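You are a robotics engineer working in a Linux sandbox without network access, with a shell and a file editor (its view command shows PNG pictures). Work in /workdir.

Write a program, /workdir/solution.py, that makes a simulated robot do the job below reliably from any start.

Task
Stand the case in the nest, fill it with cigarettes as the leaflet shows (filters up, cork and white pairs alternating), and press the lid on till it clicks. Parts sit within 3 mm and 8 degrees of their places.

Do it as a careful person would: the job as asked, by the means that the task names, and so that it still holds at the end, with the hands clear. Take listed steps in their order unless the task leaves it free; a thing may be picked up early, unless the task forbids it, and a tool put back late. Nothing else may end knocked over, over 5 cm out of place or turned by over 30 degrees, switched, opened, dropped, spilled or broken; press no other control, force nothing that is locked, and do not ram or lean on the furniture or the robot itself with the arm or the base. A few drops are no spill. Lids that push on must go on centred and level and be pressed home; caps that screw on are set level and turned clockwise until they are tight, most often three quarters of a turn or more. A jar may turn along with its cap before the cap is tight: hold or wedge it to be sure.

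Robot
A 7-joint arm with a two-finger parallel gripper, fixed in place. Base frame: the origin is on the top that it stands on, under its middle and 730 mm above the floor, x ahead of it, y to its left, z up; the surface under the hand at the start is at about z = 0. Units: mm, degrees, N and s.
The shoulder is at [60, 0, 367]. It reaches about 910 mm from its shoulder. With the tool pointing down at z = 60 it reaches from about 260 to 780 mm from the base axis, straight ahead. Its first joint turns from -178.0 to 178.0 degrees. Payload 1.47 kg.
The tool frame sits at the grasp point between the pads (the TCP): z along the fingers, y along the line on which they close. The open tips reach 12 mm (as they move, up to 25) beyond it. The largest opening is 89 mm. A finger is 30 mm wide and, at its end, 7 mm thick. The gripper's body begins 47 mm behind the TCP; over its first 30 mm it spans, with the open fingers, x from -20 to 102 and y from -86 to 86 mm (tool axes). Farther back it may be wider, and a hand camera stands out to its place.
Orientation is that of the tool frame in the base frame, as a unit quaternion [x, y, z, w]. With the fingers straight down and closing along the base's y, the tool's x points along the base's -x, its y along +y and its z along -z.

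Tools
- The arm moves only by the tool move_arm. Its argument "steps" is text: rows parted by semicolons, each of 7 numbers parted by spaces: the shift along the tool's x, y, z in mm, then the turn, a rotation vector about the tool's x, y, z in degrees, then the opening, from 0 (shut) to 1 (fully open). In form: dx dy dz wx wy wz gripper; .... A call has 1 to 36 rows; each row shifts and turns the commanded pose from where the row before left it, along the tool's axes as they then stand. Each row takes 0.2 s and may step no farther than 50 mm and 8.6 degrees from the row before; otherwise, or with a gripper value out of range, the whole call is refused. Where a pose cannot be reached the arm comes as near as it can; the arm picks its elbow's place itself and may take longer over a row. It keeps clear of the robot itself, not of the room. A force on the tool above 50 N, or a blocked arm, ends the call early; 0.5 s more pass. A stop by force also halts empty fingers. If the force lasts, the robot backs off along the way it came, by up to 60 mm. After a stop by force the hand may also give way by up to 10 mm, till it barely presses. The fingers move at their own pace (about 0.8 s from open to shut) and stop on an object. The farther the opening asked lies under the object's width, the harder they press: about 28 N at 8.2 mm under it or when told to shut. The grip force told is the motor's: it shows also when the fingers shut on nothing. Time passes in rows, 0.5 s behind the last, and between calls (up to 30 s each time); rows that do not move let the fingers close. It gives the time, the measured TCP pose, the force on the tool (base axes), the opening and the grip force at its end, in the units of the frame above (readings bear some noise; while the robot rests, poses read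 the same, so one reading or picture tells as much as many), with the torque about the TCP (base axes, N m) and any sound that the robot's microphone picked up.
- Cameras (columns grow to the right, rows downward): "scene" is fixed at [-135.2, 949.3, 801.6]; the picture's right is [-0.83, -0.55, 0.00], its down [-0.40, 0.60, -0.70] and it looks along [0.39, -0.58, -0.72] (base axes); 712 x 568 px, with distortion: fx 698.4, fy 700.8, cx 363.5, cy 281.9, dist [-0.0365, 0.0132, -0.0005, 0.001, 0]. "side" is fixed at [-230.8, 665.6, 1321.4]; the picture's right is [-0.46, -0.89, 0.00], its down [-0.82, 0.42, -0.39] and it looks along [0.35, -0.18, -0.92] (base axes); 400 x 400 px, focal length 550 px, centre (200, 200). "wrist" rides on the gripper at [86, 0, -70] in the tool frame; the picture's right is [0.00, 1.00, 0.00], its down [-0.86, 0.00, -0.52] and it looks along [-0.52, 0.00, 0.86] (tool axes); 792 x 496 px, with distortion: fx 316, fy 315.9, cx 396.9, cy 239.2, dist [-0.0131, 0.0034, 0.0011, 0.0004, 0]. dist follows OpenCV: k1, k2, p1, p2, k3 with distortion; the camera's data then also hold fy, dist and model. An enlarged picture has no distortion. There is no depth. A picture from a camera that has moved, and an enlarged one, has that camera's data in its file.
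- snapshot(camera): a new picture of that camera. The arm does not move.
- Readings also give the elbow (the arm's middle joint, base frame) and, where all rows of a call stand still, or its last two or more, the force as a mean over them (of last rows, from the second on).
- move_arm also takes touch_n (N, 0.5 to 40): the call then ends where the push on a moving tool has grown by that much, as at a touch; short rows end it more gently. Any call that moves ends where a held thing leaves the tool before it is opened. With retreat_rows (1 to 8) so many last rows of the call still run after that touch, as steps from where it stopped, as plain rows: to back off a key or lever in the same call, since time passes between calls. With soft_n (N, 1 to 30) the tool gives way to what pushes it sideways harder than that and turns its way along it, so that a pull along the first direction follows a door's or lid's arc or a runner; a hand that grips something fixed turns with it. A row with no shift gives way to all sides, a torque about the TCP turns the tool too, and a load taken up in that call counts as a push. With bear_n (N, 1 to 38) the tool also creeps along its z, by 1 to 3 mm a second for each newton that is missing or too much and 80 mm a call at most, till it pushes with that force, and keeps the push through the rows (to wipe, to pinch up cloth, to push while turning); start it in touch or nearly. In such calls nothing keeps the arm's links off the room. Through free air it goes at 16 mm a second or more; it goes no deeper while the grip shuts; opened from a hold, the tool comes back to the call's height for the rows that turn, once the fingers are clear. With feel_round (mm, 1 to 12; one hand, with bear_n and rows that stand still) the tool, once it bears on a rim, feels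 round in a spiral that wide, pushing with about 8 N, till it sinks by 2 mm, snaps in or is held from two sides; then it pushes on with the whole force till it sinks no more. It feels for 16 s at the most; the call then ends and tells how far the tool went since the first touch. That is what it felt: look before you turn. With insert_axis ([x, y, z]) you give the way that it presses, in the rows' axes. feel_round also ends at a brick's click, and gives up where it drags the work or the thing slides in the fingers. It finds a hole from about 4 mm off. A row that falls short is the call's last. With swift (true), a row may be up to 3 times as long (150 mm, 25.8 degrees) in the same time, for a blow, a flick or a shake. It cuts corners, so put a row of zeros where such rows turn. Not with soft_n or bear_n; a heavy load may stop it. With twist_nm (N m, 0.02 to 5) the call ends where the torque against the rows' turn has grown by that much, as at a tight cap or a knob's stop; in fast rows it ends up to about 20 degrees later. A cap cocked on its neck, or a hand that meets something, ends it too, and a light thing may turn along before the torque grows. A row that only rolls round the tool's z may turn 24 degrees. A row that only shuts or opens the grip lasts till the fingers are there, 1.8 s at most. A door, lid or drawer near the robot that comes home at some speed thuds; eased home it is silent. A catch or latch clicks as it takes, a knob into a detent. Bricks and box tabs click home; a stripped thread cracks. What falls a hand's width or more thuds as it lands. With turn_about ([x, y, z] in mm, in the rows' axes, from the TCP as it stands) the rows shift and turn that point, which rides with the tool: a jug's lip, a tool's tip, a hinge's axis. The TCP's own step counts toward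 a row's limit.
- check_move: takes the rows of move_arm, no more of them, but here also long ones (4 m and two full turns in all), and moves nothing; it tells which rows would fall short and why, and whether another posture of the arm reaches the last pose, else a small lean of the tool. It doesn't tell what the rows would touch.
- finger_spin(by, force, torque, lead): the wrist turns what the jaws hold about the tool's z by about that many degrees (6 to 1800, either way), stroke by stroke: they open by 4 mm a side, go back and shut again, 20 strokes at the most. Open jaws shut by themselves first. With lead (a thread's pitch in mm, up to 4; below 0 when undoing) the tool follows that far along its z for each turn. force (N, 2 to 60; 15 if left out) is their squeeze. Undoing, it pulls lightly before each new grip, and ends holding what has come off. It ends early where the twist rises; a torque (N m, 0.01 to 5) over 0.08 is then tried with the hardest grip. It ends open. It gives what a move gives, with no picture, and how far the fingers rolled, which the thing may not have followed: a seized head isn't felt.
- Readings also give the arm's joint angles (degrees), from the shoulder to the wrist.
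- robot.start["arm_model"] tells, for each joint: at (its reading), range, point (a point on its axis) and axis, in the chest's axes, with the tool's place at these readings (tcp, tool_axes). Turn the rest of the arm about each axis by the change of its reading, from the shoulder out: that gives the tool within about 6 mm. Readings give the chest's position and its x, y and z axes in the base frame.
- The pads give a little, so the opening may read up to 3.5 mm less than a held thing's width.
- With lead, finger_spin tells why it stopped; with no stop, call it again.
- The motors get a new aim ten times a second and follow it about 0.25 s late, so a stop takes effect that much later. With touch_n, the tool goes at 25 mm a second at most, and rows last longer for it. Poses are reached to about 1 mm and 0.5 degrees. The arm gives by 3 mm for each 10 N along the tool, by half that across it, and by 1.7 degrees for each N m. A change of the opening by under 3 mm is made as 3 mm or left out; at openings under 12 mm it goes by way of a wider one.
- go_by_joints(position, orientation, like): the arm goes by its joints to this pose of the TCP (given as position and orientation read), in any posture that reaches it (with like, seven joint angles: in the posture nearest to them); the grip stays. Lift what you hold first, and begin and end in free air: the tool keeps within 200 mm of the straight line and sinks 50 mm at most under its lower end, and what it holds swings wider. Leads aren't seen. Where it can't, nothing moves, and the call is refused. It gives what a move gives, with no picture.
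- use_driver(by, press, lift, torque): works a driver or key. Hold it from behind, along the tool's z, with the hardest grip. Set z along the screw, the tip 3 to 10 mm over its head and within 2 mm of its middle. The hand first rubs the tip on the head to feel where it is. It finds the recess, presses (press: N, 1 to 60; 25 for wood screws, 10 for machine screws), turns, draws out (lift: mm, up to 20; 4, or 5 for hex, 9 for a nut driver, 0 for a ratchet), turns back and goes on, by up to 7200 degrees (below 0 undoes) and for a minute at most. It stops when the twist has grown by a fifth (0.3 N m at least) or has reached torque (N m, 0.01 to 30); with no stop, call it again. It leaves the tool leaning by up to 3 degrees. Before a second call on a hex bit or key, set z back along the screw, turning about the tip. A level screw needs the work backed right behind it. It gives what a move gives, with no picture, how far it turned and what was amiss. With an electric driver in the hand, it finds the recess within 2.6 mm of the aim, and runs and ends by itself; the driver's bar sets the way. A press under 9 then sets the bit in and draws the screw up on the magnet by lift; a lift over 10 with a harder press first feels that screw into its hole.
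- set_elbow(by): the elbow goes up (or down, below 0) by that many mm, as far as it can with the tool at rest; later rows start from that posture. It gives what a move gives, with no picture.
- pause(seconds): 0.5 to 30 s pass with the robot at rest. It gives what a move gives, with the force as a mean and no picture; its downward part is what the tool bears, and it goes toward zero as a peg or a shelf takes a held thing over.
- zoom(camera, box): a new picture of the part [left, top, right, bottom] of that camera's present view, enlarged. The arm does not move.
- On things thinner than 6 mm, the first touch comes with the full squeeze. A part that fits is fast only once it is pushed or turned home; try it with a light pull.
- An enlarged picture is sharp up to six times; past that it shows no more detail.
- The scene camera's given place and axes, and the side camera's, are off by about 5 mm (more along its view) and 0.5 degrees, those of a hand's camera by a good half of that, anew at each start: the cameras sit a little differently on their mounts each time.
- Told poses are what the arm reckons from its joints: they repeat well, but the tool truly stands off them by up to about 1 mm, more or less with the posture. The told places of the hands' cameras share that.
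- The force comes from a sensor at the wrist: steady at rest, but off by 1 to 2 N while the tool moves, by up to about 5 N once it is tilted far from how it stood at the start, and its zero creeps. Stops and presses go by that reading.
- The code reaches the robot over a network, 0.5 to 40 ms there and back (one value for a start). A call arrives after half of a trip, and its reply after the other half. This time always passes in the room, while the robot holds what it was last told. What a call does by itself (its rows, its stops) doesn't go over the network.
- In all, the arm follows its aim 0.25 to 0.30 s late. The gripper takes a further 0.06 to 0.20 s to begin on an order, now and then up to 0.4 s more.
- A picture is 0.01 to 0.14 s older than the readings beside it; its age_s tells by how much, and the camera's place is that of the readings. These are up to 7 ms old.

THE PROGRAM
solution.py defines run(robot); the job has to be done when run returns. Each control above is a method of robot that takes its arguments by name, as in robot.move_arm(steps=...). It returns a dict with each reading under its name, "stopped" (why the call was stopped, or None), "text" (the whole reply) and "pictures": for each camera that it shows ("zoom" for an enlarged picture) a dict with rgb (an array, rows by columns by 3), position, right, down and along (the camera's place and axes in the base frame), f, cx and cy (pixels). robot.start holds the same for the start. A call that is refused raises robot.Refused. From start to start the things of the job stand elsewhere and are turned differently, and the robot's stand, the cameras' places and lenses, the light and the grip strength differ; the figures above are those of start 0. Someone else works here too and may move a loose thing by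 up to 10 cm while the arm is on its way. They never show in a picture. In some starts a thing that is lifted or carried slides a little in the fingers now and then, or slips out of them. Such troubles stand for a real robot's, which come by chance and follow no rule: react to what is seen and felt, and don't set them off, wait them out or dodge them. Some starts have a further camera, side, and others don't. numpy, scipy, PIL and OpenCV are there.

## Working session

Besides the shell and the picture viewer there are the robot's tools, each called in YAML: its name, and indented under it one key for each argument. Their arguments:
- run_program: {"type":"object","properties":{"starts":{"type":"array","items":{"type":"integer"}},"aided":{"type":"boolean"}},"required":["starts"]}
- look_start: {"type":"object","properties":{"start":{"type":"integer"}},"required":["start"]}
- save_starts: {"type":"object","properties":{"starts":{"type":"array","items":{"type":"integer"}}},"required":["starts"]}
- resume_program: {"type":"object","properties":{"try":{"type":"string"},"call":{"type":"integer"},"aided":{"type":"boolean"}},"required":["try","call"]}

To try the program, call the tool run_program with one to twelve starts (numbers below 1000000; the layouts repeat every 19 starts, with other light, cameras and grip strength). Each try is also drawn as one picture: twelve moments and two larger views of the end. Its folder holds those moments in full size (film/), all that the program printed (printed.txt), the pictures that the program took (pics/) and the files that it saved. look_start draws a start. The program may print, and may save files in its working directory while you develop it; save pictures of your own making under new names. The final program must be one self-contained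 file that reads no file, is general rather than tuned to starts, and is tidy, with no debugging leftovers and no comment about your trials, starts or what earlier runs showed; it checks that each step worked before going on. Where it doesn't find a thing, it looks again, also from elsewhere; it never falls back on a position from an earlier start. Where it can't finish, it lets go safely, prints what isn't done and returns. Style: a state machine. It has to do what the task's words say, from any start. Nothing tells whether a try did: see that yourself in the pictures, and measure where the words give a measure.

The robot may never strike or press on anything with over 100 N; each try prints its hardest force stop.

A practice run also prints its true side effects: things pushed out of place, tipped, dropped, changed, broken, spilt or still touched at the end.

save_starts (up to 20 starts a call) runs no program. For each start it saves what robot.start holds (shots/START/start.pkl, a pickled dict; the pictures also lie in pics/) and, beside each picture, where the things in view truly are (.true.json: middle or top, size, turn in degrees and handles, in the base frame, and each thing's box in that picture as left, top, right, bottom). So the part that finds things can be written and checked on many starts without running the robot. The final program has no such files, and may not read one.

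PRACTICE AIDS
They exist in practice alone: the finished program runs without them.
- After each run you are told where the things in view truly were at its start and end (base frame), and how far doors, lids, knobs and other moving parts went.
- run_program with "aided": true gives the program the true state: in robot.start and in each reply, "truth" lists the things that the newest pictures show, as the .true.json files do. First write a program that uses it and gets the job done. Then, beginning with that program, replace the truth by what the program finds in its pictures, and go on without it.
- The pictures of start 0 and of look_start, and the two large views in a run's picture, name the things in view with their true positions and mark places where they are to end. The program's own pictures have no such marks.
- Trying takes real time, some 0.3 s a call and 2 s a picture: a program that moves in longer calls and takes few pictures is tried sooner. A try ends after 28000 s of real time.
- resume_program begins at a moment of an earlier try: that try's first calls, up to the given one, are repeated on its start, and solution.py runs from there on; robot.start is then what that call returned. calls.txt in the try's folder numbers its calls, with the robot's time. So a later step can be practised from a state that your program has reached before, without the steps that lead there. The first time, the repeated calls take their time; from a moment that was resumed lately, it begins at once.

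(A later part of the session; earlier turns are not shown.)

```bash
cd /workdir/dev && cat p8_job.py
```

```text
# ---------------------------------------------------------------- the job

PATIENCE = 14
PRESS_FORCES = (12, 18, 24, 31, 38)


class Errand:
    """A thing that is to go to a seat: a pose in the target, or in the base frame if there is no target.

    It is lined up at each of the heights over the seat, has to get within enough of the seat,
    and may fall by as much as drop if the fingers have no room to go lower."""

    def __init__(self, thing, target, seat, heights, enough, drop=0, sight=None):
        self.thing, self.target, self.seat, self.sight = thing, target, seat, sight
        self.heights, self.enough, self.drop = heights, enough, drop
        self.grasp, self.failures = None, 0

    @classmethod
    def aside(cls, thing, goal):
        """The errand of setting a thing down on the table, or a cigarette into a rack."""
        racked = isinstance(thing.shape, Cigarette) and tilt(goal) < 45
        return cls(thing, None, goal, [55], 22) if racked else cls(thing, None, goal, [40], 30)

    def over(self, height):
        return raised(self.target.frame @ self.seat if self.target else self.seat, height)

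    def tool_over(self, height):
        return self.over(height) @ inverse(self.thing.local)

    def height(self):
        """How far the thing is over its seat."""
        return self.thing.frame[2, 3] - self.over(0)[2, 3]

    def goals(self):
        return [self.over(self.drop) @ twin for twin in self.thing.shape.twins]

    def adopt(self, goal):
        """Of the seat's twins, settle on the one that goes with this goal."""
        self.seat = self.seat @ inverse(self.over(self.drop)) @ goal


class Job:
    """The state machine. Each state is a method that returns the next state.

    The main line is survey, calibrate, seat_case, fill, inspect, cover, press, finish. seat_case, fill and cover
    check their step; as long as it is not done they go by fetch, deliver (or shove) and carry_on.
    A setback leads to recover, and from there to park or put_down if the held thing cannot be delivered."""

    def __init__(self, robot):
        self.robot, self.arm, self.bench = robot, Arm(robot), Bench()
        self.planner = Planner(self.arm, self.bench)
        self.eyes = Eyes(robot, self.arm, self.bench, self.planner)
        self.errand, self.calibrated, self.inspected = None, False, False
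        self.progress = self.tries = self.presses = 0

    def run(self):
        state = self.survey
        while state and self.tries < 2 * PATIENCE:
            try:
                state = state()
            except (Setback, self.robot.Refused, ValueError) as setback:
                print(f"{state.__name__}: {setback}")
                self.tries += 1
                state = self.recover
        self.report()

    def note_progress(self, steps):
        if steps > self.progress:
            self.progress, self.tries, self.planner.whim = steps, 0, 0

    # ---- states

    def survey(self):
        """Find all things roughly."""
        bench, eyes, scene = self.bench, self.eyes, self.eyes.lenses["scene"].frame
        watched = scene[:3, 3] - scene[:3, 2] * scene[2, 3] / scene[2, 2]
        bench.things = []
        self.arm.opening = FULL_OPENING
        self.arm.slide(UP * max(0, HIGH - self.arm.tool[2, 3]))
        views = eyes.survey(bearing(watched - self.arm.kinematics.shoulder) + 20 * np.sin(2.0 * self.tries))
        stands = find_stands(views, (*watched[:2], 800))
        if not stands:
            raise Setback("the stands are not to be found")
        middle = np.mean([frame[:2, 3] for frame in stands.values()], axis=0)
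        leaflet = find_leaflet(views, (*middle, 450))
        if leaflet is None:
            raise Setback("the leaflet is not to be found")
        bench.leaflet = bench.add(LEAFLET, leaflet)
        bench.stands = [bench.add(STANDS[kind], frame) for kind, frame in stands.items()]
        bench.cigarettes = [bench.add(CIGARETTES[stand.shape.kind], stand.frame @ slot, stand)
                            for stand in bench.stands for slot in stand.shape.slots]
        for stand in bench.stands:
            views += eyes.scan(stand.centre)
        found = []
        for shape in (NEST, CASE, LID):
            guesses = bench.suggestions(Thing(shape, None), views, (*middle, 550))
            if not guesses:
                raise Setback(f"the {shape.name} is not to be found")
            found.append(bench.add(shape, guesses[0]))
        bench.nest, bench.case, bench.lid = found
        bench.ground = Ground(views, bench.obstacles())
        return self.calibrate

    def calibrate(self):
        """Learn how the cameras sit, then measure the things that the hand will come near."""
        bench = self.bench
        self.eyes.calibrate()
        bench.case.sure = bench.lid.sure = False
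        for thing in (*bench.stands, bench.lid):
            self.eyes.locate(thing)
        self.calibrated = True
        return self.seat_case

    def seat_case(self):
        bench = self.bench
        self.eyes.update(bench.nest, bench.case)
        if bench.sits(bench.case):
            return self.fill
        self.inspected = False
        self.errand = Errand(bench.case, bench.nest, CASE_SEAT, [58, 33], 10)
        return self.fetch

    def fill(self):
        bench, shoulder = self.bench, self.arm.kinematics.shoulder
        self.eyes.update(*bench.stands, *bench.cigarettes)
        filling = bench.filling()
        self.note_progress(1 + len(filling))
        empty = [cell for cell in CELLS if cell not in filling]
        if not empty:
            return self.cover if self.inspected else self.inspect
        self.inspected = False
        mouths = {cell: carry(bench.case.frame @ cell_seat(*cell), UP * (CASE_HEIGHT - CASE_FLOOR + 1))
                  for cell in empty if cell[0] == empty[0][0]}
        cell = min(mouths, key=lambda cell: np.linalg.norm(mouths[cell] - shoulder))
        spare = [thing for thing in bench.cigarettes
                 if thing.shape.kind == CELLS[cell] and thing not in filling.values()]
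        spare.sort(key=lambda thing: (thing.snags, thing.base in bench.stands, np.linalg.norm(thing.centre - shoulder)))
        self.errand = Errand(spare[0], bench.case, cell_seat(*cell), [114, 76], 54, drop=41, sight=mouths[cell])
        return self.fetch

    def inspect(self):
        """Before the lid hides them: see that all cigarettes stand in their cells with their filters up."""
        self.eyes.inspect()
        self.inspected = True
        if len(self.bench.filling()) < len(CELLS):
            raise Setback("a cigarette is missed in its cell, and needs a closer look")
        return self.cover

    def cover(self):
        """Put the lid on and press it. It is taken off again only if it neither goes home nor clicks."""
        bench, clicked = self.bench, self.arm.clicks
        self.eyes.locate(bench.lid)
        home = bench.sits(bench.lid)
        if bench.sits(bench.lid, 9.5, 8):
            if self.presses < (1 if home and clicked else 3):
                return self.press
            if home or clicked:
                return self.finish
        self.errand = Errand(bench.lid, bench.case, LID_SEAT, [80, 54], 6)
        return self.fetch

    def press(self):
        """Press on the middle of the lid with the shut fingers, harder and harder till it clicks."""
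        arm, lid = self.arm, self.bench.lid
        above = carry(lid.frame, UP * LID_HEIGHT) + UP * (finger_reach(0) + 15)
        tools = [pose(hand_axes(bearing(lid.frame[:3, 0]) + angle), above) for angle in range(0, 360, 90)]
        arm.open_to(0)
        self.travel(*sorted(tools[::2], key=self.planner.strain), *tools[1::2])
        if arm.slide(-UP * 22, 2.5, touch_n=4):
            raise Setback("the fingers did not meet the lid")
        self.presses += 1
        for force in PRESS_FORCES:
            arm.follow([arm.aim] * 8, bear_n=force)
            if arm.clicks:
                break
        arm.slide(UP * 60)
        arm.open_to(FULL_OPENING)
        return self.cover

    def finish(self):
        """Get the hand well clear."""
        self.arm.slide(UP * max(0, 300 - self.arm.tool[2, 3]))

    def carry_on(self):
        """With empty fingers: go through the steps from the first, unless too many tries have failed."""
        if self.tries > PATIENCE:
            return self.finish
        return self.seat_case if self.calibrated else self.survey

    def fetch(self):
        """Pick up the errand's thing. If no grasp serves for its seat, it is to be set down in a handier way first."""
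        errand, thing = self.errand, self.errand.thing
        self.tries += 1
        plan = self.planner.choose(thing, errand.goals(), errand.sight)
        if plan:
            errand.adopt(plan[1])
        else:
            options = itertools.product((False, True), self.planner.waystations(thing))
            plan = next(filter(None, (self.planner.choose(thing, goals, skew=skew) for skew, goals in options)), None)
            if not plan:
                return self.shove
            errand = self.errand = Errand.aside(thing, plan[1])
        errand.grasp = plan[0]
        self.pick(thing, errand.grasp)
        self.arm.clicks = self.presses = 0
        return self.deliver

    def shove(self):
        """The errand's thing cannot be taken where it lies. If it is a cigarette, push it into the open."""
        arm, thing = self.arm, self.errand.thing
        stroke = isinstance(thing.shape, Cigarette) and thing.base is None and self.planner.stroke(thing)
        if not stroke:
            thing.sure, thing.snags = False, thing.snags + 1
            raise Setback(f"the {thing.shape.name} cannot be taken")
        start, end = stroke
        arm.opening = 0
        self.travel(backed(start, APPROACH / 2))
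        arm.follow(line(arm.aim, start, 5) + line(start, end, 5), touch_n=4)
        thing.frame, thing.sure = shifted(thing.frame, (arm.tool - start)[:3, 3] * (1, 1, 0)), False
        arm.slide(-arm.tool[:3, 2] * APPROACH)
        return self.carry_on

    def deliver(self):
        """Bring the held thing into its seat and let go."""
        bench, errand, thing = self.bench, self.errand, self.errand.thing
        self.lower()
        self.let_go()
        if errand.target is bench.case and isinstance(thing.shape, Cigarette):
            thing.put(errand.over(0), bench.case)
            self.eyes.confirm(thing, np.vstack([thing.corners[1::2], bench.case.solids()[-1].corners()]), IN_A_CELL, 2)
        return self.carry_on

    def recover(self):
        """Get the hand clear and go on from what the setback has left."""
        arm, bench, errand, thing = self.arm, self.bench, self.errand, self.bench.held
        self.planner.whim += 2
        if thing and not arm.holding:
            thing.put(raised(thing.frame, -thing.corners[:, 2].min()))
            bench.held, thing.sure = None, False
        arm.slide(UP * np.clip(280 - arm.tool[2, 3], 0, 60), 15)
        if not bench.held:
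            return self.carry_on
        errand.failures += 1
        if errand.target and errand.failures <= 2:
            self.eyes.update(errand.target)
            goal = self.planner.placing(errand.goals(), errand.grasp)
            if goal is not None and (errand.target is bench.nest or bench.sits(bench.case)):
                errand.adopt(goal)
                return self.deliver
        return self.park

    def park(self):
        """Set the held thing down, to begin with it anew."""
        errand, thing = self.errand, self.errand.thing
        for goals in self.planner.waystations(thing) if errand.failures <= 4 else ():
            goal = self.planner.placing(goals, errand.grasp)
            if goal is not None:
                self.errand = Errand.aside(thing, goal)
                self.errand.grasp, self.errand.failures = errand.grasp, errand.failures
                return self.deliver
        return self.put_down

    def put_down(self):
        """Lower the held thing where it is till it touches, and let go."""
        self.arm.slide(-UP * self.bench.held.corners[:, 2].min(), 4, touch_n=3)
        self.let_go()
        return self.carry_on

    def report(self):
        """Print what is not done."""
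        bench, undone = self.bench, []
        if not (self.calibrated and bench.sits(bench.case)):
            undone.append("the case is not in the nest")
        missing = len(CELLS) - (len(bench.filling()) if self.calibrated else 0)
        if missing:
            undone.append(f"{missing} of the cells have no cigarette of their kind")
        if not (self.calibrated and bench.sits(bench.lid) and self.arm.clicks):
            undone.append("the lid has not clicked home")
        print("Not done: " + "; ".join(undone) if undone else "Done: the case is filled and shut.")

    # ---- handling

    def travel(self, *goals):
        """Go to the first of the goals to which there is a free way."""
        if not self.planner.go(goals):
            self.planner.go_home()
            if not self.planner.go(goals):
                raise Setback("there is no free way")

    def pick(self, thing, grasp):
        arm, bench, shape, rise = self.arm, self.bench, thing.shape, thing.rise
        arm.opening = grasp.opening
        self.travel(backed(thing.frame @ grasp.tool, APPROACH))
        self.eyes.confirm(thing, thing.corners, IN_THE_RACK if thing.base in bench.stands else JUST_SEEN, 4)
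        tool = thing.frame @ grasp.tool
        lined_up, near = backed(tool, APPROACH - 12), backed(tool, 3)
        arm.follow(line(arm.aim, lined_up, 5) + line(lined_up, near, 5), touch_n=5)
        arrived = gap(arm.tool, near)[0] < 2.5 and arm.move(tool)
        if not (arrived and arm.grip(grasp.width, shape.squeeze, shape.slack)):
            thing.sure = False
            self.withdraw(grasp)
            raise Setback(f"the fingers {'missed' if arrived else 'met something on their way to'} the {shape.name}")
        across = arm.tool[:3, 1]
        thing.put(shifted(tool, across * (across @ (arm.tool - tool)[:3, 3])) @ inverse(grasp.held), arm)
        bench.held = thing
        if not arm.slide(UP * rise, 15):
            raise Setback(f"the {shape.name} does not come free")

    def lower(self):
        """Line the held thing up over its seat, and lower it till it touches or the fingers have no more room."""
        arm, errand = self.arm, self.errand
        self.travel(errand.tool_over(errand.heights[0]))
        for offset in (0, 1.8, -1.8, 3.2, -3.2):
            for height in errand.heights[-1 if offset else 0:]:
                self.line_up(height)
            boxes, balls = self.bench.obstacles(), sweep_balls(errand.grasp.opening, errand.grasp.width)
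            ends = range(-1, errand.drop + 1, 2)
            end = next((end for end in ends if room([errand.tool_over(end)], balls, boxes) > 4), ends[-1])
            aside = offset * level(bearing(np.cross(arm.tool[:3, 1], UP)))
            start, inside, last = (shifted(errand.tool_over(z), aside) for z in (height, height - 16, end))
            arm.follow([start] + line(start, inside, 2) + line(inside, last, 5), touch_n=4)
            if errand.thing is self.bench.lid and errand.enough <= errand.height() < 16:
                self.feel_way()
            if errand.height() < errand.enough:
                return
            arm.slide(UP * (start[2, 3] - arm.tool[2, 3]), 10)
        if errand.target:
            errand.target.sure = False
        raise Setback(f"the {errand.thing.shape.name} does not go in")

    def feel_way(self):
        """The lid rests on the case's collar: feel round till it sinks over it."""
        self.arm.follow([self.arm.aim] * 2, bear_n=9, feel_round=4, insert_axis=(-self.arm.tool[2, :3]).tolist())

    def line_up(self, height):
        """Bring the held thing to that height over its seat, and look till it is seen to be there."""
        arm, errand = self.arm, self.errand
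        for _ in range(4):
            expected = errand.tool_over(height)
            free = arm.move(expected, 5, touch_n=3)
            if not free:
                arm.slide(UP * 10)
            if not self.eyes.compare(errand.target) and errand.target:
                raise Setback(f"the {errand.thing.shape.name} cannot be made out in the fingers")
            if free and gap(expected, errand.tool_over(height))[0] < 3:
                arm.move(errand.tool_over(height))
                return
        raise Setback(f"the {errand.thing.shape.name} cannot be lined up")

    def let_go(self):
        thing, self.bench.held = self.bench.held, None
        thing.put(thing.frame)
        thing.sure = False
        self.withdraw(self.errand.grasp)

    def withdraw(self, grasp):
        self.arm.open_to(grasp.opening)
        self.arm.slide(-self.arm.tool[:3, 2] * APPROACH)


def run(robot):
    Job(robot).run()
```

```bash
cd /workdir/dev && cat p7_eyes.py; cat z_dev.py | head -120
```

```text
# ---------------------------------------------------------------- looking


class Eyes:
    """Takes pictures, and keeps the poses of the things on the bench up to date."""

    def __init__(self, robot, arm, bench, planner):
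        self.robot, self.arm, self.bench, self.planner = robot, arm, bench, planner
        self.cameras = {"wrist": Camera(), "scene": Camera()}
        self.lenses = {name: View(robot.start["pictures"][name], camera) for name, camera in self.cameras.items()}
        self.mount = inverse(arm.tool) @ self.lenses["wrist"].told

    def view(self, name, picture):
        arm = self.arm
        hand = hand_boxes(arm.width) if name == "scene" else finger_boxes(arm.width) + HAND_BODY[:1]
        blinds = [box.at(arm.tool) for box in hand]
        if name == "scene":
            blinds += [cube(ball[:3], 0.8 * ball[3]) for ball in arm.kinematics.links(arm.joints)]
        return View(picture, self.cameras[name], blinds)

    def past_load(self, view):
        """The view with what the fingers hold blanked out."""
        return view.without([box.grown(1.5) for thing in self.bench.pack(self.bench.held) for box in thing.solids()])

    def wide(self, name="wrist"):
        view = self.past_load(self.view(name, self.robot.snapshot(camera=name)["pictures"][name]))
        return view.without(self.arm.kinematics.upper_arm(self.arm.joints)) if name == "scene" else view

    def close(self, points, margin, name="wrist"):
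        """An enlarged view of the points, with margin mm round them."""
        lens = self.lenses[name]
        eye = self.arm.tool @ self.mount @ lens.camera.offset if name == "wrist" else lens.frame
        pixels = lens.project(points, eye)
        border = margin * lens.focal / np.linalg.norm(points.mean(0) - eye[:3, 3])
        size = lens.size * np.clip(((np.ptp(pixels, axis=0) + 2 * border) / lens.size).max(), 1 / 6, 1)
        corner = np.clip((pixels.min(0) + pixels.max(0) - size) / 2, 0, lens.size - size)
        reply = self.robot.zoom(camera=name, box=[int(value) for value in (*corner, *(corner + size))])
        return self.view(name, reply["pictures"]["zoom"])

    def visit(self, target, distance, count, turns=(-50, 50, 0, -100, 100), pitch=0):
        """Stop at up to count places from which the hand's camera sees the target."""
        held = self.bench.held
        if held:
            distance += carry(held.local, held.shape.corners)[:, 2].max()
        if self.arm.joints[6] < 0:
            turns = [-angle for angle in turns]
        if self.planner.whim:
            turns = turns + self.planner.random.uniform(-40, 40) * np.ones(len(turns))
        stops = 0
        for _ in range(2):
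            for tools in self.planner.viewpoints(target, distance, turns, pitch):
                if stops < count and self.planner.go(tools, spare=22):
                    stops += 1
                    yield
            if stops:
                return
            self.planner.go_home()

    def scan(self, target):
        """Wide views of the table round the target."""
        return [self.wide() for _ in self.visit(np.r_[target[:2], 30], 290, 2, (-45, 45, 0, -90, 90))]

    def study(self, thing, margin):
        """Enlarged views of the place where the thing is thought to be."""
        corners = np.vstack([other.corners for other in self.bench.pack(thing)])
        stops = self.visit(thing.centre, max(150, corners[:, 2].max() + 100) - thing.centre[2], 2)
        return [self.past_load(self.close(corners, margin)) for _ in stops]

    def survey(self, azimuth):
        """Wide views of the whole work place, from which the cameras' colours are learnt too."""
        views = []
        for angle in (-35, 0, 35):
            self.planner.go_home(azimuth + angle)
            views.append(self.wide())
        self.cameras["wrist"].table = table_colour(views)
        views.append(self.wide("scene"))
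        self.cameras["scene"].table = table_colour(views[-1:])
        return views

    def calibrate(self):
        """Measure the nest from all sides, and with it how the hand's camera really sits."""
        nest, camera = self.bench.nest, self.cameras["wrist"]
        stops = itertools.chain(self.visit(nest.centre, 125, 3, (-110, 0, 110, -60, 60)),
                                self.visit(nest.centre, 110, 2, (-60, 60, 0, -120, 120), pitch=22))
        views = [self.close(nest.corners, 14) for _ in stops]
        if len(views) < 3:
            raise Setback("the nest cannot be seen from enough sides")
        frame, share = fit_camera(NEST, nest.centre[:2], views)
        if share < 0.65 or match(NEST, frame, views) < 0.5:
            camera.offset = np.eye(4)
            raise Setback("the nest is not where it was seen")
        nest.frame = frame
        self.calibrate_scene()

    def calibrate_scene(self):
        """Shift the scene camera so that it sees the nest where the hand's camera does."""
        nest, camera = self.bench.nest, self.cameras["scene"]
        view = self.close(nest.corners, 35, "scene")
        seen = search(NEST, [view], [nest.centre[:2]], 9, keep=1)[0][0]
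        camera.offset = inverse(view.told) @ shifted(view.frame, nest.centre - NEST.centre(seen))
        fit_edges(NEST, nest.frame, [view], FIXED, 5, camera=camera)
        camera.doubt = (1, 1, 1, 0.03, 0.03, 0.1)

    def measure_stand(self, stand):
        shape, views, others = stand.shape, self.scan(stand.centre), self.bench.obstacles(stand)
        if not views:
            return None
        frame, share = fit = identify_stand(shape, stand.frame, views, others)
        good = share > 0.4 and merit(shape, fit, views, others) > 1.55
        return shape.nearest_twin(frame, stand.frame) if good else None

    def measure_block(self, thing):
        """The pose of the nest, the case or the lid. The last two look alike, so a poor fit is tried for the other."""
        bench, shape, views = self.bench, thing.shape, self.study(thing, 28)
        if not views:
            return None
        double = {CASE: bench.lid, LID: bench.case}.get(shape)
        others = bench.obstacles(thing, *[double] * bool(double and not double.sure))
        admits = functools.partial(bench.admits, thing)
        frame, share = fit = identify(shape, thing.frame, views, others, admits, bench.seats_near(thing))
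        worth = merit(shape, fit, views, others)
        if double and not double.sure and share < 0.75:
            rival = identify(double.shape, frame, views, others, functools.partial(bench.admits, double))
            if merit(double.shape, rival, views, others) > max(1.9, worth):
                bench.settle(double, rival[0])
                return None
        return shape.nearest_twin(frame, thing.frame) if share > 0.72 or (share > 0.55 and worth > 1.65) else None

    def measure_cigarette(self, thing):
        """The pose of a cigarette that stands in a hole near by, or lies or leans there."""
        bench, shape, views = self.bench, thing.shape, self.study(thing, 45)
        if not views:
            return None
        others, taken = bench.obstacles(thing), [box for other in bench.rivals(thing) for box in other.solids()]
        seats = sorted(bench.seats_near(thing), key=lambda seat: -match(shape, seat, views, others))
        masked = [view.without([box.grown(2) for box in taken]) for view in views]
        guesses = [thing.frame, *seats[:2], search_stick(shape, masked, thing.centre, 12)[0]]
        fits = [identify_stick(shape, guess, views, others) for guess in guesses]
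        worth = functools.partial(open_merit, shape, views=views, others=others)
        fits = [fit for fit in fits if fit[1] > 0.62 and worth(fit) > 1.75 and bench.admits(thing, fit[0])]
        return max(fits, key=worth)[0] if fits else None

    def examine(self, thing, guess):
        """Look closely at the place of the guess, and once more if the thing shows far from it; True if it is there."""
        before, thing.frame = thing.frame, guess
        measure = self.measure_block
        if isinstance(thing.shape, Cigarette) or thing in self.bench.stands:
            measure = self.measure_stand if thing in self.bench.stands else self.measure_cigarette
        frame = measure(thing)
        if frame is not None and np.linalg.norm(thing.shape.centre(frame) - thing.centre) > 30:
            thing.frame = frame
            frame = measure(thing)
        if frame is None:
            thing.frame = before
        else:
            self.bench.settle(thing, frame)
        return frame is not None

    def locate(self, thing):
        """Find the thing: where it was last seen, else where its base has gone, else near by, else anywhere."""
        bench, thing.sure = self.bench, False
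        racked = thing.base in bench.stands
        if not racked and self.examine(thing, thing.frame):
            return
        if thing.base:
            before = thing.frame
            self.locate(thing.base)
            if (racked or gap(before, thing.frame)[0] > 5) and self.examine(thing, thing.frame):
                return
        near, middle = thing.centre, bench.nest.centre
        everywhere = [stand.centre for stand in bench.stands] + [middle]
        for targets, area in (([near], (*near[:2], 220)), (everywhere, (*middle[:2], 600))):
            views = [view for target in targets for view in self.scan(target)] + [self.wide("scene")]
            for guess in bench.suggestions(thing, views, area)[:3]:
                if self.examine(thing, thing.shape.nearest_twin(guess, thing.frame)):
                    return
        raise Setback(f"the {thing.shape.name} is not to be found")

    def update(self, *things):
        """Locate those of the things that are in doubt."""
        for thing in things:
            if not thing.sure:
                self.locate(thing)

    def recognise(self, thing, view, doubt, hunt, least=20):
        """Refine the pose of a thing that should be in the view.

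        False if it is not there, None if fewer than least points of its outline can show."""
        views, others = [self.past_load(view)], self.bench.obstacles(thing)
        if len(visible_outline(thing.shape, thing.frame, views[0], others, False, 0)[0]) < least:
            return None
        frame, share = fit = refine(thing.shape, thing.frame, views, doubt, hunt, others)
        thing.sure = share > 0.45 and open_merit(thing.shape, fit, views, others) > 1.3
        if thing.sure:
            thing.frame = frame
        return thing.sure

    def confirm(self, thing, points, doubt, hunt):
        """Look closely at the points, and refine the pose of the thing; a setback if it is not there."""
        if not self.recognise(thing, self.close(points, 8 + 2 * hunt), doubt, hunt):
            thing.sure = False
            raise Setback(f"the {thing.shape.name} is not where it was seen")

    def inspect(self):
        """Look at the case from two sides, and doubt each cigarette whose filter's end is missed over its cell."""
        bench, views = self.bench, self.study(self.bench.case, 12)
        bench.anchor(bench.case)
        bench.case.sure = any(self.recognise(bench.case, view, IN_PLACE, 2.5) for view in views)
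        if not bench.case.sure:
            raise Setback("the case is not where it was seen")
        for thing in bench.filling().values():
            others = bench.obstacles(thing)
            swayed = [shifted(thing.frame, shift) for shift in itertools.product((-2, 0, 2), (-2, 0, 2), (0,))]
            thing.sure = any(min(filter_end(frame, [view], others) for view in views) >= 0 for frame in swayed)

    def align_scene(self, target, view):
        """Shift the scene camera so that it sees the target where that is. Gives the share of good edges."""
        camera, before = view.camera, view.camera.offset
        others = self.bench.obstacles(target)
        share = fit_edges(target.shape, target.frame, [self.past_load(view)], FIXED, 2.5, others, camera=camera)[1]
        if share <= 0.55:
            camera.offset = before
        return share

    def compare(self, target):
        """Measure where the target under the held thing is, if there is one, and how that thing sits in the fingers.

        False if it cannot be made out."""
        thing, others = self.bench.held, self.bench.obstacles()
        points = np.vstack([thing.corners] + ([target.solids()[-1].corners()] if target else []))
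        views = [self.close(points, 8)]
        if target:
            self.bench.anchor(target)
            seen = self.recognise(target, views[0], IN_PLACE, 2.5, least=60)
            scene = self.close(points, 10, "scene")
            share = self.align_scene(target, scene)
            views += [scene] * bool(share > 0.55)
            target.sure = seen or share > (0.42 if seen is None else 0.55)
            if not target.sure:
                raise Setback(f"the {target.shape.name} is not where it was seen")
        shape = thing.shape.pinched(thing.local[1, :3], self.arm.width)
        for doubt, least in ((IN_THE_FINGERS, 0.45), (FREE, 0.6)):
            frame, share = refine(shape, thing.frame, views, doubt, 5, others, backed(self.arm.tool, -15), WOBBLE / 2)
            if share > least:
                thing.frame = frame
                return True
        return False


# ================= DEV ONLY
import pickle, time, builtins, traceback
np.set_printoptions(linewidth=200,precision=1,suppress=True)
LOG=[]; REC=[]; CTX={}
def log(*a):
    LOG.append(f"[{len(REC)-1}] "+' '.join(str(x) for x in a))
    if not CTX.get('replay'): open('log.txt','a').write(LOG[-1]+'\n')
def keep(n,k,r):
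    REC.append(n)
    if 'truth' in r: CTX['truth']=r['truth']
    if not CTX.get('replay'):
        with open('rec.pkl','ab') as f: pickle.dump((n,k,{**r,'pictures':{a:{**p,'rgb':cv2.imencode('.png',p['rgb'])[1]} for a,p in (r.get('pictures') or {}).items()}}),f)
DROPS={}   # name -> (chance per carry, most)
def sabotage(k):
    job=CTX.get('job'); held=job and job.arm.holding and job.bench.held
    if not held or set(k)!={'steps'}: return False
    name=held.shape.name.split()[-1]; p,most=DROPS.get(name,(0,0)); rows=k['steps'].split('; ')
    rnd=CTX.setdefault('rnd',np.random.default_rng(int(job.robot.start['pictures']['scene']['rgb'].sum())))
    if len(rows)<4 or CTX.get(name,0)>=most or rnd.random()>p/2: return False
    CTX[name]=CTX.get(name,0)+1; g=float(rows[0].split()[-1]); r=int(rnd.integers(2,len(rows)+1))
    k['steps']='; '.join(rows[:min(r,28)]+[f'0 0 0 0 0 0 {min(1,g+0.2):.3f}']*5+[f'0 0 0 0 0 0 {g:.3f}']*3)
    return True
class Rec:
    def __init__(s,robot): s.r=robot; s.start=robot.start; s.Refused=robot.Refused; keep('start',{},robot.start)
    def __getattr__(s,n):
        def f(**k):
            drop=n=='move_arm' and sabotage(k)
            try:
                r=getattr(s.r,n)(**k)
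                if drop: r={**r,'stopped':'DELIBERATE DROP'}
            except s.Refused as e: keep(n,k,{'refused':str(e)}); log('REFUSED',n,e); raise
            keep(n,k,r)
            if r.get('stopped') or r.get('heard'): log('  REPLY',n,(r['stopped'] or '').replace('the force on the tool changed by as much as was asked','touch').split('; the commanded')[0][:160],r.get('position'),'|',r.get('heard'), r.get('contact_force'),r.get('width'))
            return r
        return f
def truth_err(shape,frame):
    T=CTX.get('truth')
    if T is None: return ''
    T=T['things'] if isinstance(T,dict) else T
    key={'case':'cigarette case','lid':'case lid','nest':'packing nest'}.get(shape.name,shape.name.replace(' stand',' tip stand').replace(' cig','-tipped cig'))
    c=[t for t in T if t['name']==key and 'centre' in t]
    if not c: return ''
    t=min(c,key=lambda t:np.linalg.norm(shape.centre(frame)-t['centre']))
    return f"err {shape.centre(frame)-t['centre']} tilt {t['tilt']}"
def spy(cls,name,after):
    old=getattr(cls,name)
    def f(self,*a,**k):
        t0=time.process_time(); r=old(self,*a,**k); after(self,r,time.process_time()-t0,*a,**k); return r
    f.__name__=name; setattr(cls,name,f)
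def desc(tag,shape,prior,fit,views,others):
    f,q=fit
    log(tag,shape.name,shape.centre(f),f'tilt {tilt(f):.1f} moved',shape.centre(f)-shape.centre(prior),f'{gap(shape.nearest_twin(f,prior),prior)[1]:.1f}deg q{q:.2f} m{match(shape,f,views,others):.2f}',truth_err(shape,f))
def pack(x):
    if isinstance(x,View): return ('view',x.index,x.name,x.camera.offset.copy(),x.camera.table,pack(x.blinds))
    if isinstance(x,Box): return ('box',x.low,x.high,x.frame)
    if isinstance(x,Shape): return ('shape',x.name)
    if isinstance(x,list): return [pack(y) for y in x]
    return x
def snap(tag,*a):
    if CTX.get('replay') and not CTX.get('snapto'): return
    with open(CTX.get('snapto','snaps.pkl'),'ab') as f: pickle.dump((len(REC)-1,tag.strip(),[pack(x) for x in a]),f)
_view=Eyes.view
def view(s,name,picture):
    v=_view(s,name,picture); v.index,v.name=len(REC)-1,name; return v
Eyes.view=view
_sug=Bench.suggestions
def suggestions(s,thing,views,area):
    r=_sug(s,thing,views,area); snap('suggest',thing.shape,views,area,[b for o in s.rivals(thing) for b in o.solids()],s.screens(),r); return r
Bench.suggestions=suggestions
_refine=refine
def refine(shape,frame,views,doubt,hunt,others,about=None,wobble=0):
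    r=_refine(shape,frame,views,doubt,hunt,others,about,wobble)
    tag={IN_THE_FINGERS:f'  held({len(views)})',IN_A_CELL:'incell',IN_THE_RACK:'racked',IN_PLACE:'  target',ON_THE_TABLE:'  target',JUST_SEEN:'confirm',FREE:'  heldfree'}.get(doubt)
    if tag: desc(tag,shape,frame,r,views,others); snap(tag,shape,frame,views,doubt,hunt,others,about,r)
    return r
_ident=identify
def identify(shape,guess,views,others,admits,seats=()):
    r=_ident(shape,guess,views,others,admits,seats); desc('identify',shape,guess,r,views,others); snap('identify',shape,guess,views,others,r); return r
_ids=identify_stick
def identify_stick(shape,guess,views,others):
    r=_ids(shape,guess,views,others); desc('idstick',shape,guess,r,views,others); snap('idstick',shape,guess,views,others,r); return r
_idst=identify_stand
def identify_stand(shape,guess,views,others):
    r=_idst(shape,guess,views,others); desc('idstand',shape,guess,r,views,others); return r
_fit=fit_edges
def fit_edges(shape,frame,views,doubt,hunt,others=(),about=None,camera=None,wobble=0):
    r=_fit(shape,frame,views,doubt,hunt,others,about,camera,wobble)
    if camera and len(views)==1: log('  scene',shape.name,f'q{r[1]:.2f}')
    return r
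_fc=fit_camera
def fit_camera(shape,place,views):
    r=_fc(shape,place,views); camera=views[0].camera
    desc('calib',shape,r[0],r,views,()); snap('calib',shape,r[0],views,r); log('  cam',camera.offset[:3,3],np.round(turn_vector(camera.offset[:3,:3])*10))
    return r
def _ch(s,r,t,thing,goals,sight=None,skew=False):
    if not r: return log('choose',thing.shape.name,len(goals),'NONE',f'{t:.1f}s')
    a,b=thing.frame@r[0].tool,r[1]@r[0].held
    log('choose',thing.shape.name,len(goals),f'w{r[0].width:.0f}/{r[0].opening:.0f} skew {gap(r[0].tool,r[0].held)[1]:.0f} lean {180-tilt(a):.0f}/{180-tilt(b):.0f} head {bearing(a[:3,0]):.0f}/{bearing(b[:3,0]):.0f} to',r[1][:3,3],f'{t:.1f}s')
spy(Planner,'choose',_ch)
spy(Bench,'suggestions',lambda s,r,t,thing,v,a:log('suggest',thing.shape.name,*[thing.shape.centre(f).round() for f in r[:4]],f'{t:.1f}s',truth_err(thing.shape,r[0]) if r else ''))
spy(Planner,'stroke',lambda s,r,t,thing:log('stroke',r and (r[0][:3,3],r[1][:3,3],round(180-tilt(r[0]))),f'{t:.1f}s'))
spy(Eyes,'inspect',lambda s,r,t:log('inspect',len(s.bench.filling()),f'{t:.1f}s'))
spy(Arm,'untwist',lambda s,r,t,*a:log('untwist',s.joints))
spy(Job,'feel_way',lambda s,r,t:log('felt',s.arm.tool[2,3]-s.errand.tool_over(0)[2,3]))
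spy(Arm,'grip',lambda s,r,t,*a:log('grip',r,s.grip_force,s.width))
spy(Job,'lower',lambda s,r,t,*a,**k:log('lowered',s.bench.held.shape.name,s.bench.held.frame[:3,3],s.arm.force))
SHIFTS=False   # falsify beliefs, as if someone had moved a thing
_fetch=Job.fetch
def fetch(s):
    if SHIFTS:
        rnd=CTX.setdefault('rnd2',np.random.default_rng(int(s.robot.start['pictures']['scene']['rgb'].sum())+1))
        n=CTX['fetches']=CTX.get('fetches',0)+1
        plan=CTX.setdefault('shifts',{1:rnd.choice(['nest','thing']),int(rnd.integers(3,8)):'base',int(rnd.integers(9,13)):'base'})
        what=plan.get(n); t={'nest':s.bench.nest,'thing':s.errand.thing,'base':s.errand.thing.base or s.errand.thing}.get(what)
        if t:
            for _ in range(200):
                by=level(rnd.uniform(0,360))*rnd.uniform(15,100); c=t.centre
                f=shifted(pose(place=c)@flat_pose(0,0,0,rnd.uniform(-15,15))@pose(place=-c)@t.frame,by)
```

```bash
cd /workdir/runs/042_start65556 && ls | head; cat printed.txt | head -30; wc -l log.txt; tail -120 log.txt | cut -c1-150
```

```text
calls.txt
film
film.png
log.txt
pics
printed.txt
rec.pkl
snaps.pkl
solution.py
deliver: the thing slipped out of the fingers
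deliver: the thing slipped out of the fingers
deliver: the thing slipped out of the fingers
Not done: 2 of the cells have no cigarette of their kind; the lid has not clicked home
calls 488 cpu 124 mem 253
259 log.txt
[267] choose white cigarette 108 NONE 0.2s
[267] choose white cigarette 216 w8/24 skew 0 lean 10/0 head -126/31 to [387.  194.4   4.2] 0.6s
[269] confirm white cigarette [493.5   8.1  12.6] tilt 99.6 moved [ 0.7  0.3 -0.3] 0.5deg q0.97 m1.00 err [0.5 0.1 0.6] tilt 99
[272] grip True 21.9 7.6
[276]   held(1) white cigarette [431.3 219.8  43. ] tilt 90.2 moved [ 0.5 -0.  -0.4] 0.5deg q0.94 m0.29 err [-0.7 -0.2  0. ] tilt 89
[278] lowered white cigarette [387.3 194.    4.7] [-0.8 -0.3  4. ]
[284] idstick white cigarette [431.9 220.8   4. ] tilt 90.0 moved [ 1.8  1.  -0.1] 0.8deg q0.86 m1.00 err [0.9 0.8 0. ] tilt 90
[284] idstick white cigarette [431.9 220.8   4. ] tilt 90.0 moved [ 0.8  0.4 -1.9] 179.1deg q0.86 m1.00 err [0.9 0.8 0. ] tilt 90
[284] choose white cigarette 24 NONE 0.3s
[284] choose white cigarette 108 NONE 0.3s
[284] choose white cigarette 216 w8/24 skew 0 lean 0/0 head 31/31 to [387.  194.4   4.2] 0.5s
[286] confirm white cigarette [431.5 220.3   5. ] tilt 90.5 moved [-0.4 -0.5  1. ] 0.6deg q0.95 m1.00 err [0.5 0.3 1. ] tilt 90
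[289] grip True 22.7 7.6
[293]   held(1) white cigarette [429.4 220.2  44.4] tilt 90.3 moved [-0.1  0.1  0. ] 0.2deg q0.88 m0.57 err [0.4 0.2 0.4] tilt 89
[295]   REPLY move_arm stopped in row 15: touch [425.6, 217.6, 27.9] | None [0.0, 0.5, 1.1] 7.6
[296] lowered white cigarette [387.3 195.    5.6] [0.2 0.7 0.8]
[302] idstick white cigarette [429.8 220.1   4. ] tilt 90.0 moved [-0.4 -0.4 -1.9] 0.3deg q0.86 m1.00 err [-0.2  0.1  0. ] tilt 90
[302] idstick white cigarette [429.8 220.1   4. ] tilt 90.0 moved [-0.1 -0.4 -3.6] 2.2deg q0.84 m1.00 err [-0.2  0.1  0. ] tilt 90
[302] choose white cigarette 24 NONE 0.3s
[302] choose white cigarette 108 NONE 0.3s
[302] choose white cigarette 216 w8/24 skew 0 lean 0/0 head 31/31 to [387.  194.4   4.2] 0.5s
[304] confirm white cigarette [429.7 220.    3.5] tilt 91.0 moved [-0.1 -0.2 -0.5] 1.1deg q0.95 m1.00 err [-0.3 -0.  -0.5] tilt 90
[307] grip True 22.7 7.6
[311]   held(1) white cigarette [430.7 219.8  45.1] tilt 89.8 moved [ 0.3 -0.1  0.9] 0.4deg q0.83 m0.46 err [-0.3 -0.2  0.1] tilt 89
[313]   REPLY move_arm stopped in row 14: touch [433.8, 222.4, 25.9] | None [0.0, 0.2, 0.9] 7.6
[314] lowered white cigarette [386.8 194.1   5.1] [0.3 0.3 0.8]
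[320] idstick white cigarette [429.5 220.2   4. ] tilt 90.0 moved [-0.2  0.4 -1. ] 0.2deg q0.86 m1.00 err [0.5 0.2 0. ] tilt 90
[320] idstick white cigarette [429.5 220.2   4. ] tilt 90.0 moved [-1.3  0.2 -1.6] 179.5deg q0.88 m1.00 err [0.5 0.2 0. ] tilt 90
[320] choose white cigarette 24 NONE 0.3s
[320] choose white cigarette 108 NONE 0.3s
[320] choose white cigarette 216 w8/24 skew 0 lean 0/0 head 31/31 to [387.  194.4   4.2] 0.4s
[322] confirm white cigarette [430.  220.1   4.7] tilt 90.6 moved [ 0.5 -0.1  0.7] 1.0deg q0.94 m1.00 err [1.  0.1 0.7] tilt 90
[325] grip True 22.6 7.6
[329]   held(1) white cigarette [430.5 220.1  43.3] tilt 90.6 moved [ 0.4  0.1 -1.1] 0.4deg q0.92 m0.57 err [0.5 0.1 0.3] tilt 90
[331]   REPLY move_arm stopped in row 11: the held thing left the tool [425.9, 217.5, 46.3] | None [0.1, 0.7, 0.0] 4.0
[332] PRINT deliver: the thing slipped out of the fingers
[337] idstick white cigarette [430.2 220.3   4. ] tilt 90.0 moved [-0.4  0.2  0.4] 179.4deg q0.01 m-0.04 err [-50.8  74.3   0. ] tilt 90
[337] idstick white cigarette [469.5 147.6  38.9] tilt 13.7 moved [ -5.2  -5.5 -10.3] 7.5deg q0.28 m0.86 err [-11.5   1.6  34.9] tilt 90
[342] suggest white cigarette [480. 146.   6.] [458. 137.  54.] [492. 164.  91.] 5.6s err [-0.6 -0.4  1.5] tilt 90
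[346] idstick white cigarette [480.6 145.8   4. ] tilt 90.0 moved [ 0.2  0.1 -1.5] 7.5deg q0.77 m1.00 err [-0.4 -0.2  0. ] tilt 90
[346] idstick white cigarette [480.6 145.7   4. ] tilt 90.0 moved [-0.6 -0.8 -5.5] 177.3deg q0.81 m1.00 err [-0.4 -0.3  0. ] tilt 90
[346] choose white cigarette 24 NONE 0.4s
[346] choose white cigarette 108 NONE 0.4s
[346] choose white cigarette 216 w8/24 skew 0 lean 0/0 head 34/31 to [387.  194.4   4.2] 0.6s
[348] confirm white cigarette [481.  146.    4.5] tilt 90.5 moved [0.4 0.2 0.5] 0.5deg q0.97 m1.00 err [ 0.  -0.   0.5] tilt 90
[351] grip True 23.1 7.9
[355]   held(1) white cigarette [429.5 219.4  44.4] tilt 90.3 moved [-0.7 -0.5  0.2] 0.4deg q0.91 m0.53 err [0.5 0.4 0.4] tilt 89
[357]   REPLY move_arm stopped in row 14: touch [428.0, 218.6, 27.2] | None [0.1, 0.6, 0.7] 7.9
[358] lowered white cigarette [387.1 194.5   5.1] [0.  0.4 0.4]
[364] idstick white cigarette [429.1 220.8   4. ] tilt 90.0 moved [-1.1  1.  -1.3] 0.3deg q0.85 m1.00 err [0.1 0.8 0. ] tilt 90
[364] idstick white cigarette [429.1 220.8   4. ] tilt 90.0 moved [ 2.2 -0.1  0. ] 0.9deg q0.84 m1.00 err [0.1 0.8 0. ] tilt 90
[364] choose white cigarette 24 NONE 0.3s
[364] choose white cigarette 108 NONE 0.3s
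[364] choose white cigarette 216 w8/24 skew 0 lean 0/0 head 31/31 to [387.  194.4   4.2] 0.5s
[366] confirm white cigarette [429.8 221.1   4.8] tilt 91.0 moved [0.6 0.3 0.8] 1.4deg q0.92 m1.00 err [0.8 1.1 0.8] tilt 90
[369] grip True 21.5 7.9
[373]   held(1) white cigarette [429.6 219.9  44.3] tilt 89.5 moved [-0.1 -0.1 -0.1] 0.5deg q0.96 m0.53 err [ 0.6 -0.1  0.3] tilt 89
[375]   REPLY move_arm stopped in row 15: touch [426.0, 217.5, 26.1] | None [-0.1, 0.1, 1.0] 7.9
[376] lowered white cigarette [387.2 194.8   4.9] [0.2 0.3 0.6]
[382] idstick white cigarette [428.6 220.7   4. ] tilt 90.0 moved [-1.8  0.6 -0.7] 0.4deg q0.85 m1.00 err [-0.4 -0.3  0. ] tilt 90
[382] idstick white cigarette [428.6 220.7   4. ] tilt 90.0 moved [ 1.8  1.4 -1.7] 176.5deg q0.83 m1.00 err [-0.4 -0.3  0. ] tilt 90
[382] choose white cigarette 24 NONE 0.3s
[382] choose white cigarette 108 NONE 0.3s
[382] choose white cigarette 216 w8/24 skew 0 lean 0/0 head 31/31 to [387.  194.4   4.2] 0.5s
[384] confirm white cigarette [429.4 220.9   4.6] tilt 90.4 moved [0.8 0.2 0.6] 0.4deg q0.96 m1.00 err [ 0.4 -0.1  0.6] tilt 90
[387] grip True 22.2 7.9
[391]   held(1) white cigarette [430.2 220.6  44.2] tilt 90.4 moved [ 0.  -0.   0.4] 0.7deg q0.89 m0.57 err [0.2 0.6 0.2] tilt 90
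[393]   REPLY move_arm stopped in row 15: touch [425.0, 218.2, 26.7] | None [-0.1, 0.4, 0.6] 7.9
[394] lowered white cigarette [386.1 194.4   4.9] [-0.2  0.3  0.4]
[400] idstick white cigarette [430.2 220.4   4. ] tilt 90.0 moved [ 1.1  0.4 -0.9] 0.3deg q0.85 m1.00 err [0.2 0.4 0. ] tilt 90
[400] idstick white cigarette [430.2 220.4   4. ] tilt 90.0 moved [ 1.  -1.1 -2.7] 1.4deg q0.85 m1.00 err [0.2 0.4 0. ] tilt 90
[400] choose white cigarette 24 NONE 0.3s
[400] choose white cigarette 108 NONE 0.3s
[400] choose white cigarette 216 w8/24 skew 0 lean 0/0 head 31/31 to [387.  194.4   4.2] 0.6s
[402] confirm white cigarette [429.9 219.2   4.6] tilt 90.4 moved [-0.3 -1.2  0.6] 0.4deg q0.95 m1.00 err [-0.1 -0.8  0.6] tilt 90
[405] grip True 21.1 7.9
[409]   held(1) white cigarette [429.9 220.1  45.1] tilt 91.0 moved [0.1 0.  0.4] 0.8deg q0.94 m0.46 err [-0.1  0.1  1.1] tilt 90
[411]   REPLY move_arm stopped in row 14: touch [433.8, 222.6, 26.1] | None [-0.2, 0.3, 0.6] 7.9
[412] lowered white cigarette [386.8 194.8   4.8] [0.  0.1 0.4]
[418] idstick white cigarette [431.8 218.4   4. ] tilt 90.0 moved [ 2.  -1.8 -0.8] 0.1deg q0.90 m1.00 err [0.8 0.4 0. ] tilt 90
[418] idstick white cigarette [431.8 218.4   4. ] tilt 90.0 moved [ 2.8  0.9 -1.1] 178.5deg q0.85 m1.00 err [0.8 0.4 0. ] tilt 90
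[418] choose white cigarette 24 NONE 0.3s
[418] choose white cigarette 108 NONE 0.4s
[418] choose white cigarette 216 w8/24 skew 0 lean 0/0 head 31/31 to [387.  194.4   4.2] 0.6s
[420] confirm white cigarette [431.4 217.3   4.6] tilt 90.4 moved [-0.4 -1.1  0.6] 0.4deg q0.96 m1.00 err [ 0.4 -0.7  0.6] tilt 90
[423] grip True 22.1 7.6
[427]   held(1) white cigarette [430.3 219.8  44.1] tilt 90.5 moved [0.1 0.2 0.3] 0.8deg q0.90 m0.57 err [0.3 0.8 0.1] tilt 90
[429]   REPLY move_arm stopped in row 15: touch [425.7, 218.3, 27.0] | None [0.4, 0.5, 1.0] 7.6
[430] lowered white cigarette [386.9 194.5   5. ] [0.3 0.6 0.6]
[436] idstick white cigarette [429.8 219.3   4. ] tilt 90.0 moved [-0.  -0.8 -1.2] 0.3deg q0.85 m1.00 err [-0.2  0.3  0. ] tilt 90
[436] idstick white cigarette [429.8 219.3   4. ] tilt 90.0 moved [ 1.5  0.2 -1.2] 178.3deg q0.81 m1.00 err [-0.2  0.3  0. ] tilt 90
[436] choose white cigarette 24 NONE 0.3s
[436] choose white cigarette 108 NONE 0.3s
[436] choose white cigarette 216 w8/24 skew 0 lean 0/0 head 31/31 to [387.  194.4   4.2] 0.5s
[438] confirm white cigarette [430.4 219.5   4.7] tilt 90.6 moved [0.6 0.2 0.7] 1.0deg q0.94 m1.00 err [0.4 0.5 0.7] tilt 90
[441] grip True 22.2 7.6
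[445]   held(1) white cigarette [429.7 219.7  43.9] tilt 90.5 moved [ 0.   0.  -0.4] 0.4deg q0.90 m0.57 err [0.7 0.7 0.9] tilt 90
[447]   REPLY move_arm stopped in row 15: touch [427.0, 218.2, 27.2] | None [0.2, 0.6, 0.9] 7.6
[448] lowered white cigarette [387.7 194.4   4.7] [0.  0.5 0.5]
[454] idstick white cigarette [430.9 219.9   4. ] tilt 90.0 moved [ 0.2 -0.1 -0.9] 0.2deg q0.86 m1.00 err [-0.1 -0.1  0. ] tilt 90
[454] idstick white cigarette [430.9 219.9   4. ] tilt 90.0 moved [ 2.   0.8 -2.6] 0.6deg q0.84 m1.00 err [-0.1 -0.1  0. ] tilt 90
[454] choose white cigarette 24 NONE 0.2s
[454] choose white cigarette 108 NONE 0.2s
[454] choose white cigarette 216 w8/24 skew 0 lean 0/0 head 31/31 to [387.  194.4   4.2] 0.3s
[456] confirm white cigarette [430.7 219.5   4.6] tilt 90.4 moved [-0.1 -0.4  0.6] 0.4deg q0.97 m1.00 err [-0.3 -0.5  0.6] tilt 90
[459] grip True 22.0 7.6
[463]   held(1) white cigarette [429.7 220.3  44.8] tilt 90.7 moved [0.5 0.4 0.4] 0.3deg q0.94 m0.57 err [0.7 0.3 0.8] tilt 90
[465]   REPLY move_arm stopped in row 15: touch [425.9, 217.2, 26.5] | None [0.1, 0.6, 0.9] 7.6
[466] lowered white cigarette [388.1 194.8   5. ] [0.2 0.5 0.8]
[472] idstick white cigarette [430.1 219.7   4. ] tilt 90.0 moved [-0.9 -0.7 -0.9] 0.1deg q0.85 m1.00 err [ 0.1 -0.3  0. ] tilt 90
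[472] idstick white cigarette [430.1 219.7   4. ] tilt 90.0 moved [ 0.8 -0.1  0.1] 178.0deg q0.86 m1.00 err [ 0.1 -0.3  0. ] tilt 90
[472] choose white cigarette 24 NONE 0.2s
[472] choose white cigarette 108 NONE 0.2s
[472] choose white cigarette 216 w8/24 skew 0 lean 0/0 head 31/31 to [387.  194.4   4.2] 0.4s
[474] confirm white cigarette [431.  220.3   4.7] tilt 90.7 moved [0.9 0.6 0.7] 1.0deg q0.93 m1.00 err [1.  0.3 0.7] tilt 90
[477] grip True 22.6 7.6
[481]   held(1) white cigarette [429.2 220.   44.2] tilt 90.0 moved [-0.4 -0.  -0.2] 0.0deg q0.87 m0.50 err [ 0.2 -0.   0.2] tilt 89
[483]   REPLY move_arm stopped in row 14: touch [434.2, 223.1, 27.0] | None [0.1, 0.7, 0.9] 7.6
[484] lowered white cigarette [386.7 194.8   4.9] [0.3 0.7 0.6]
[487] PRINT Not done: 2 of the cells have no cigarette of their kind; the lid has not clicked home
```

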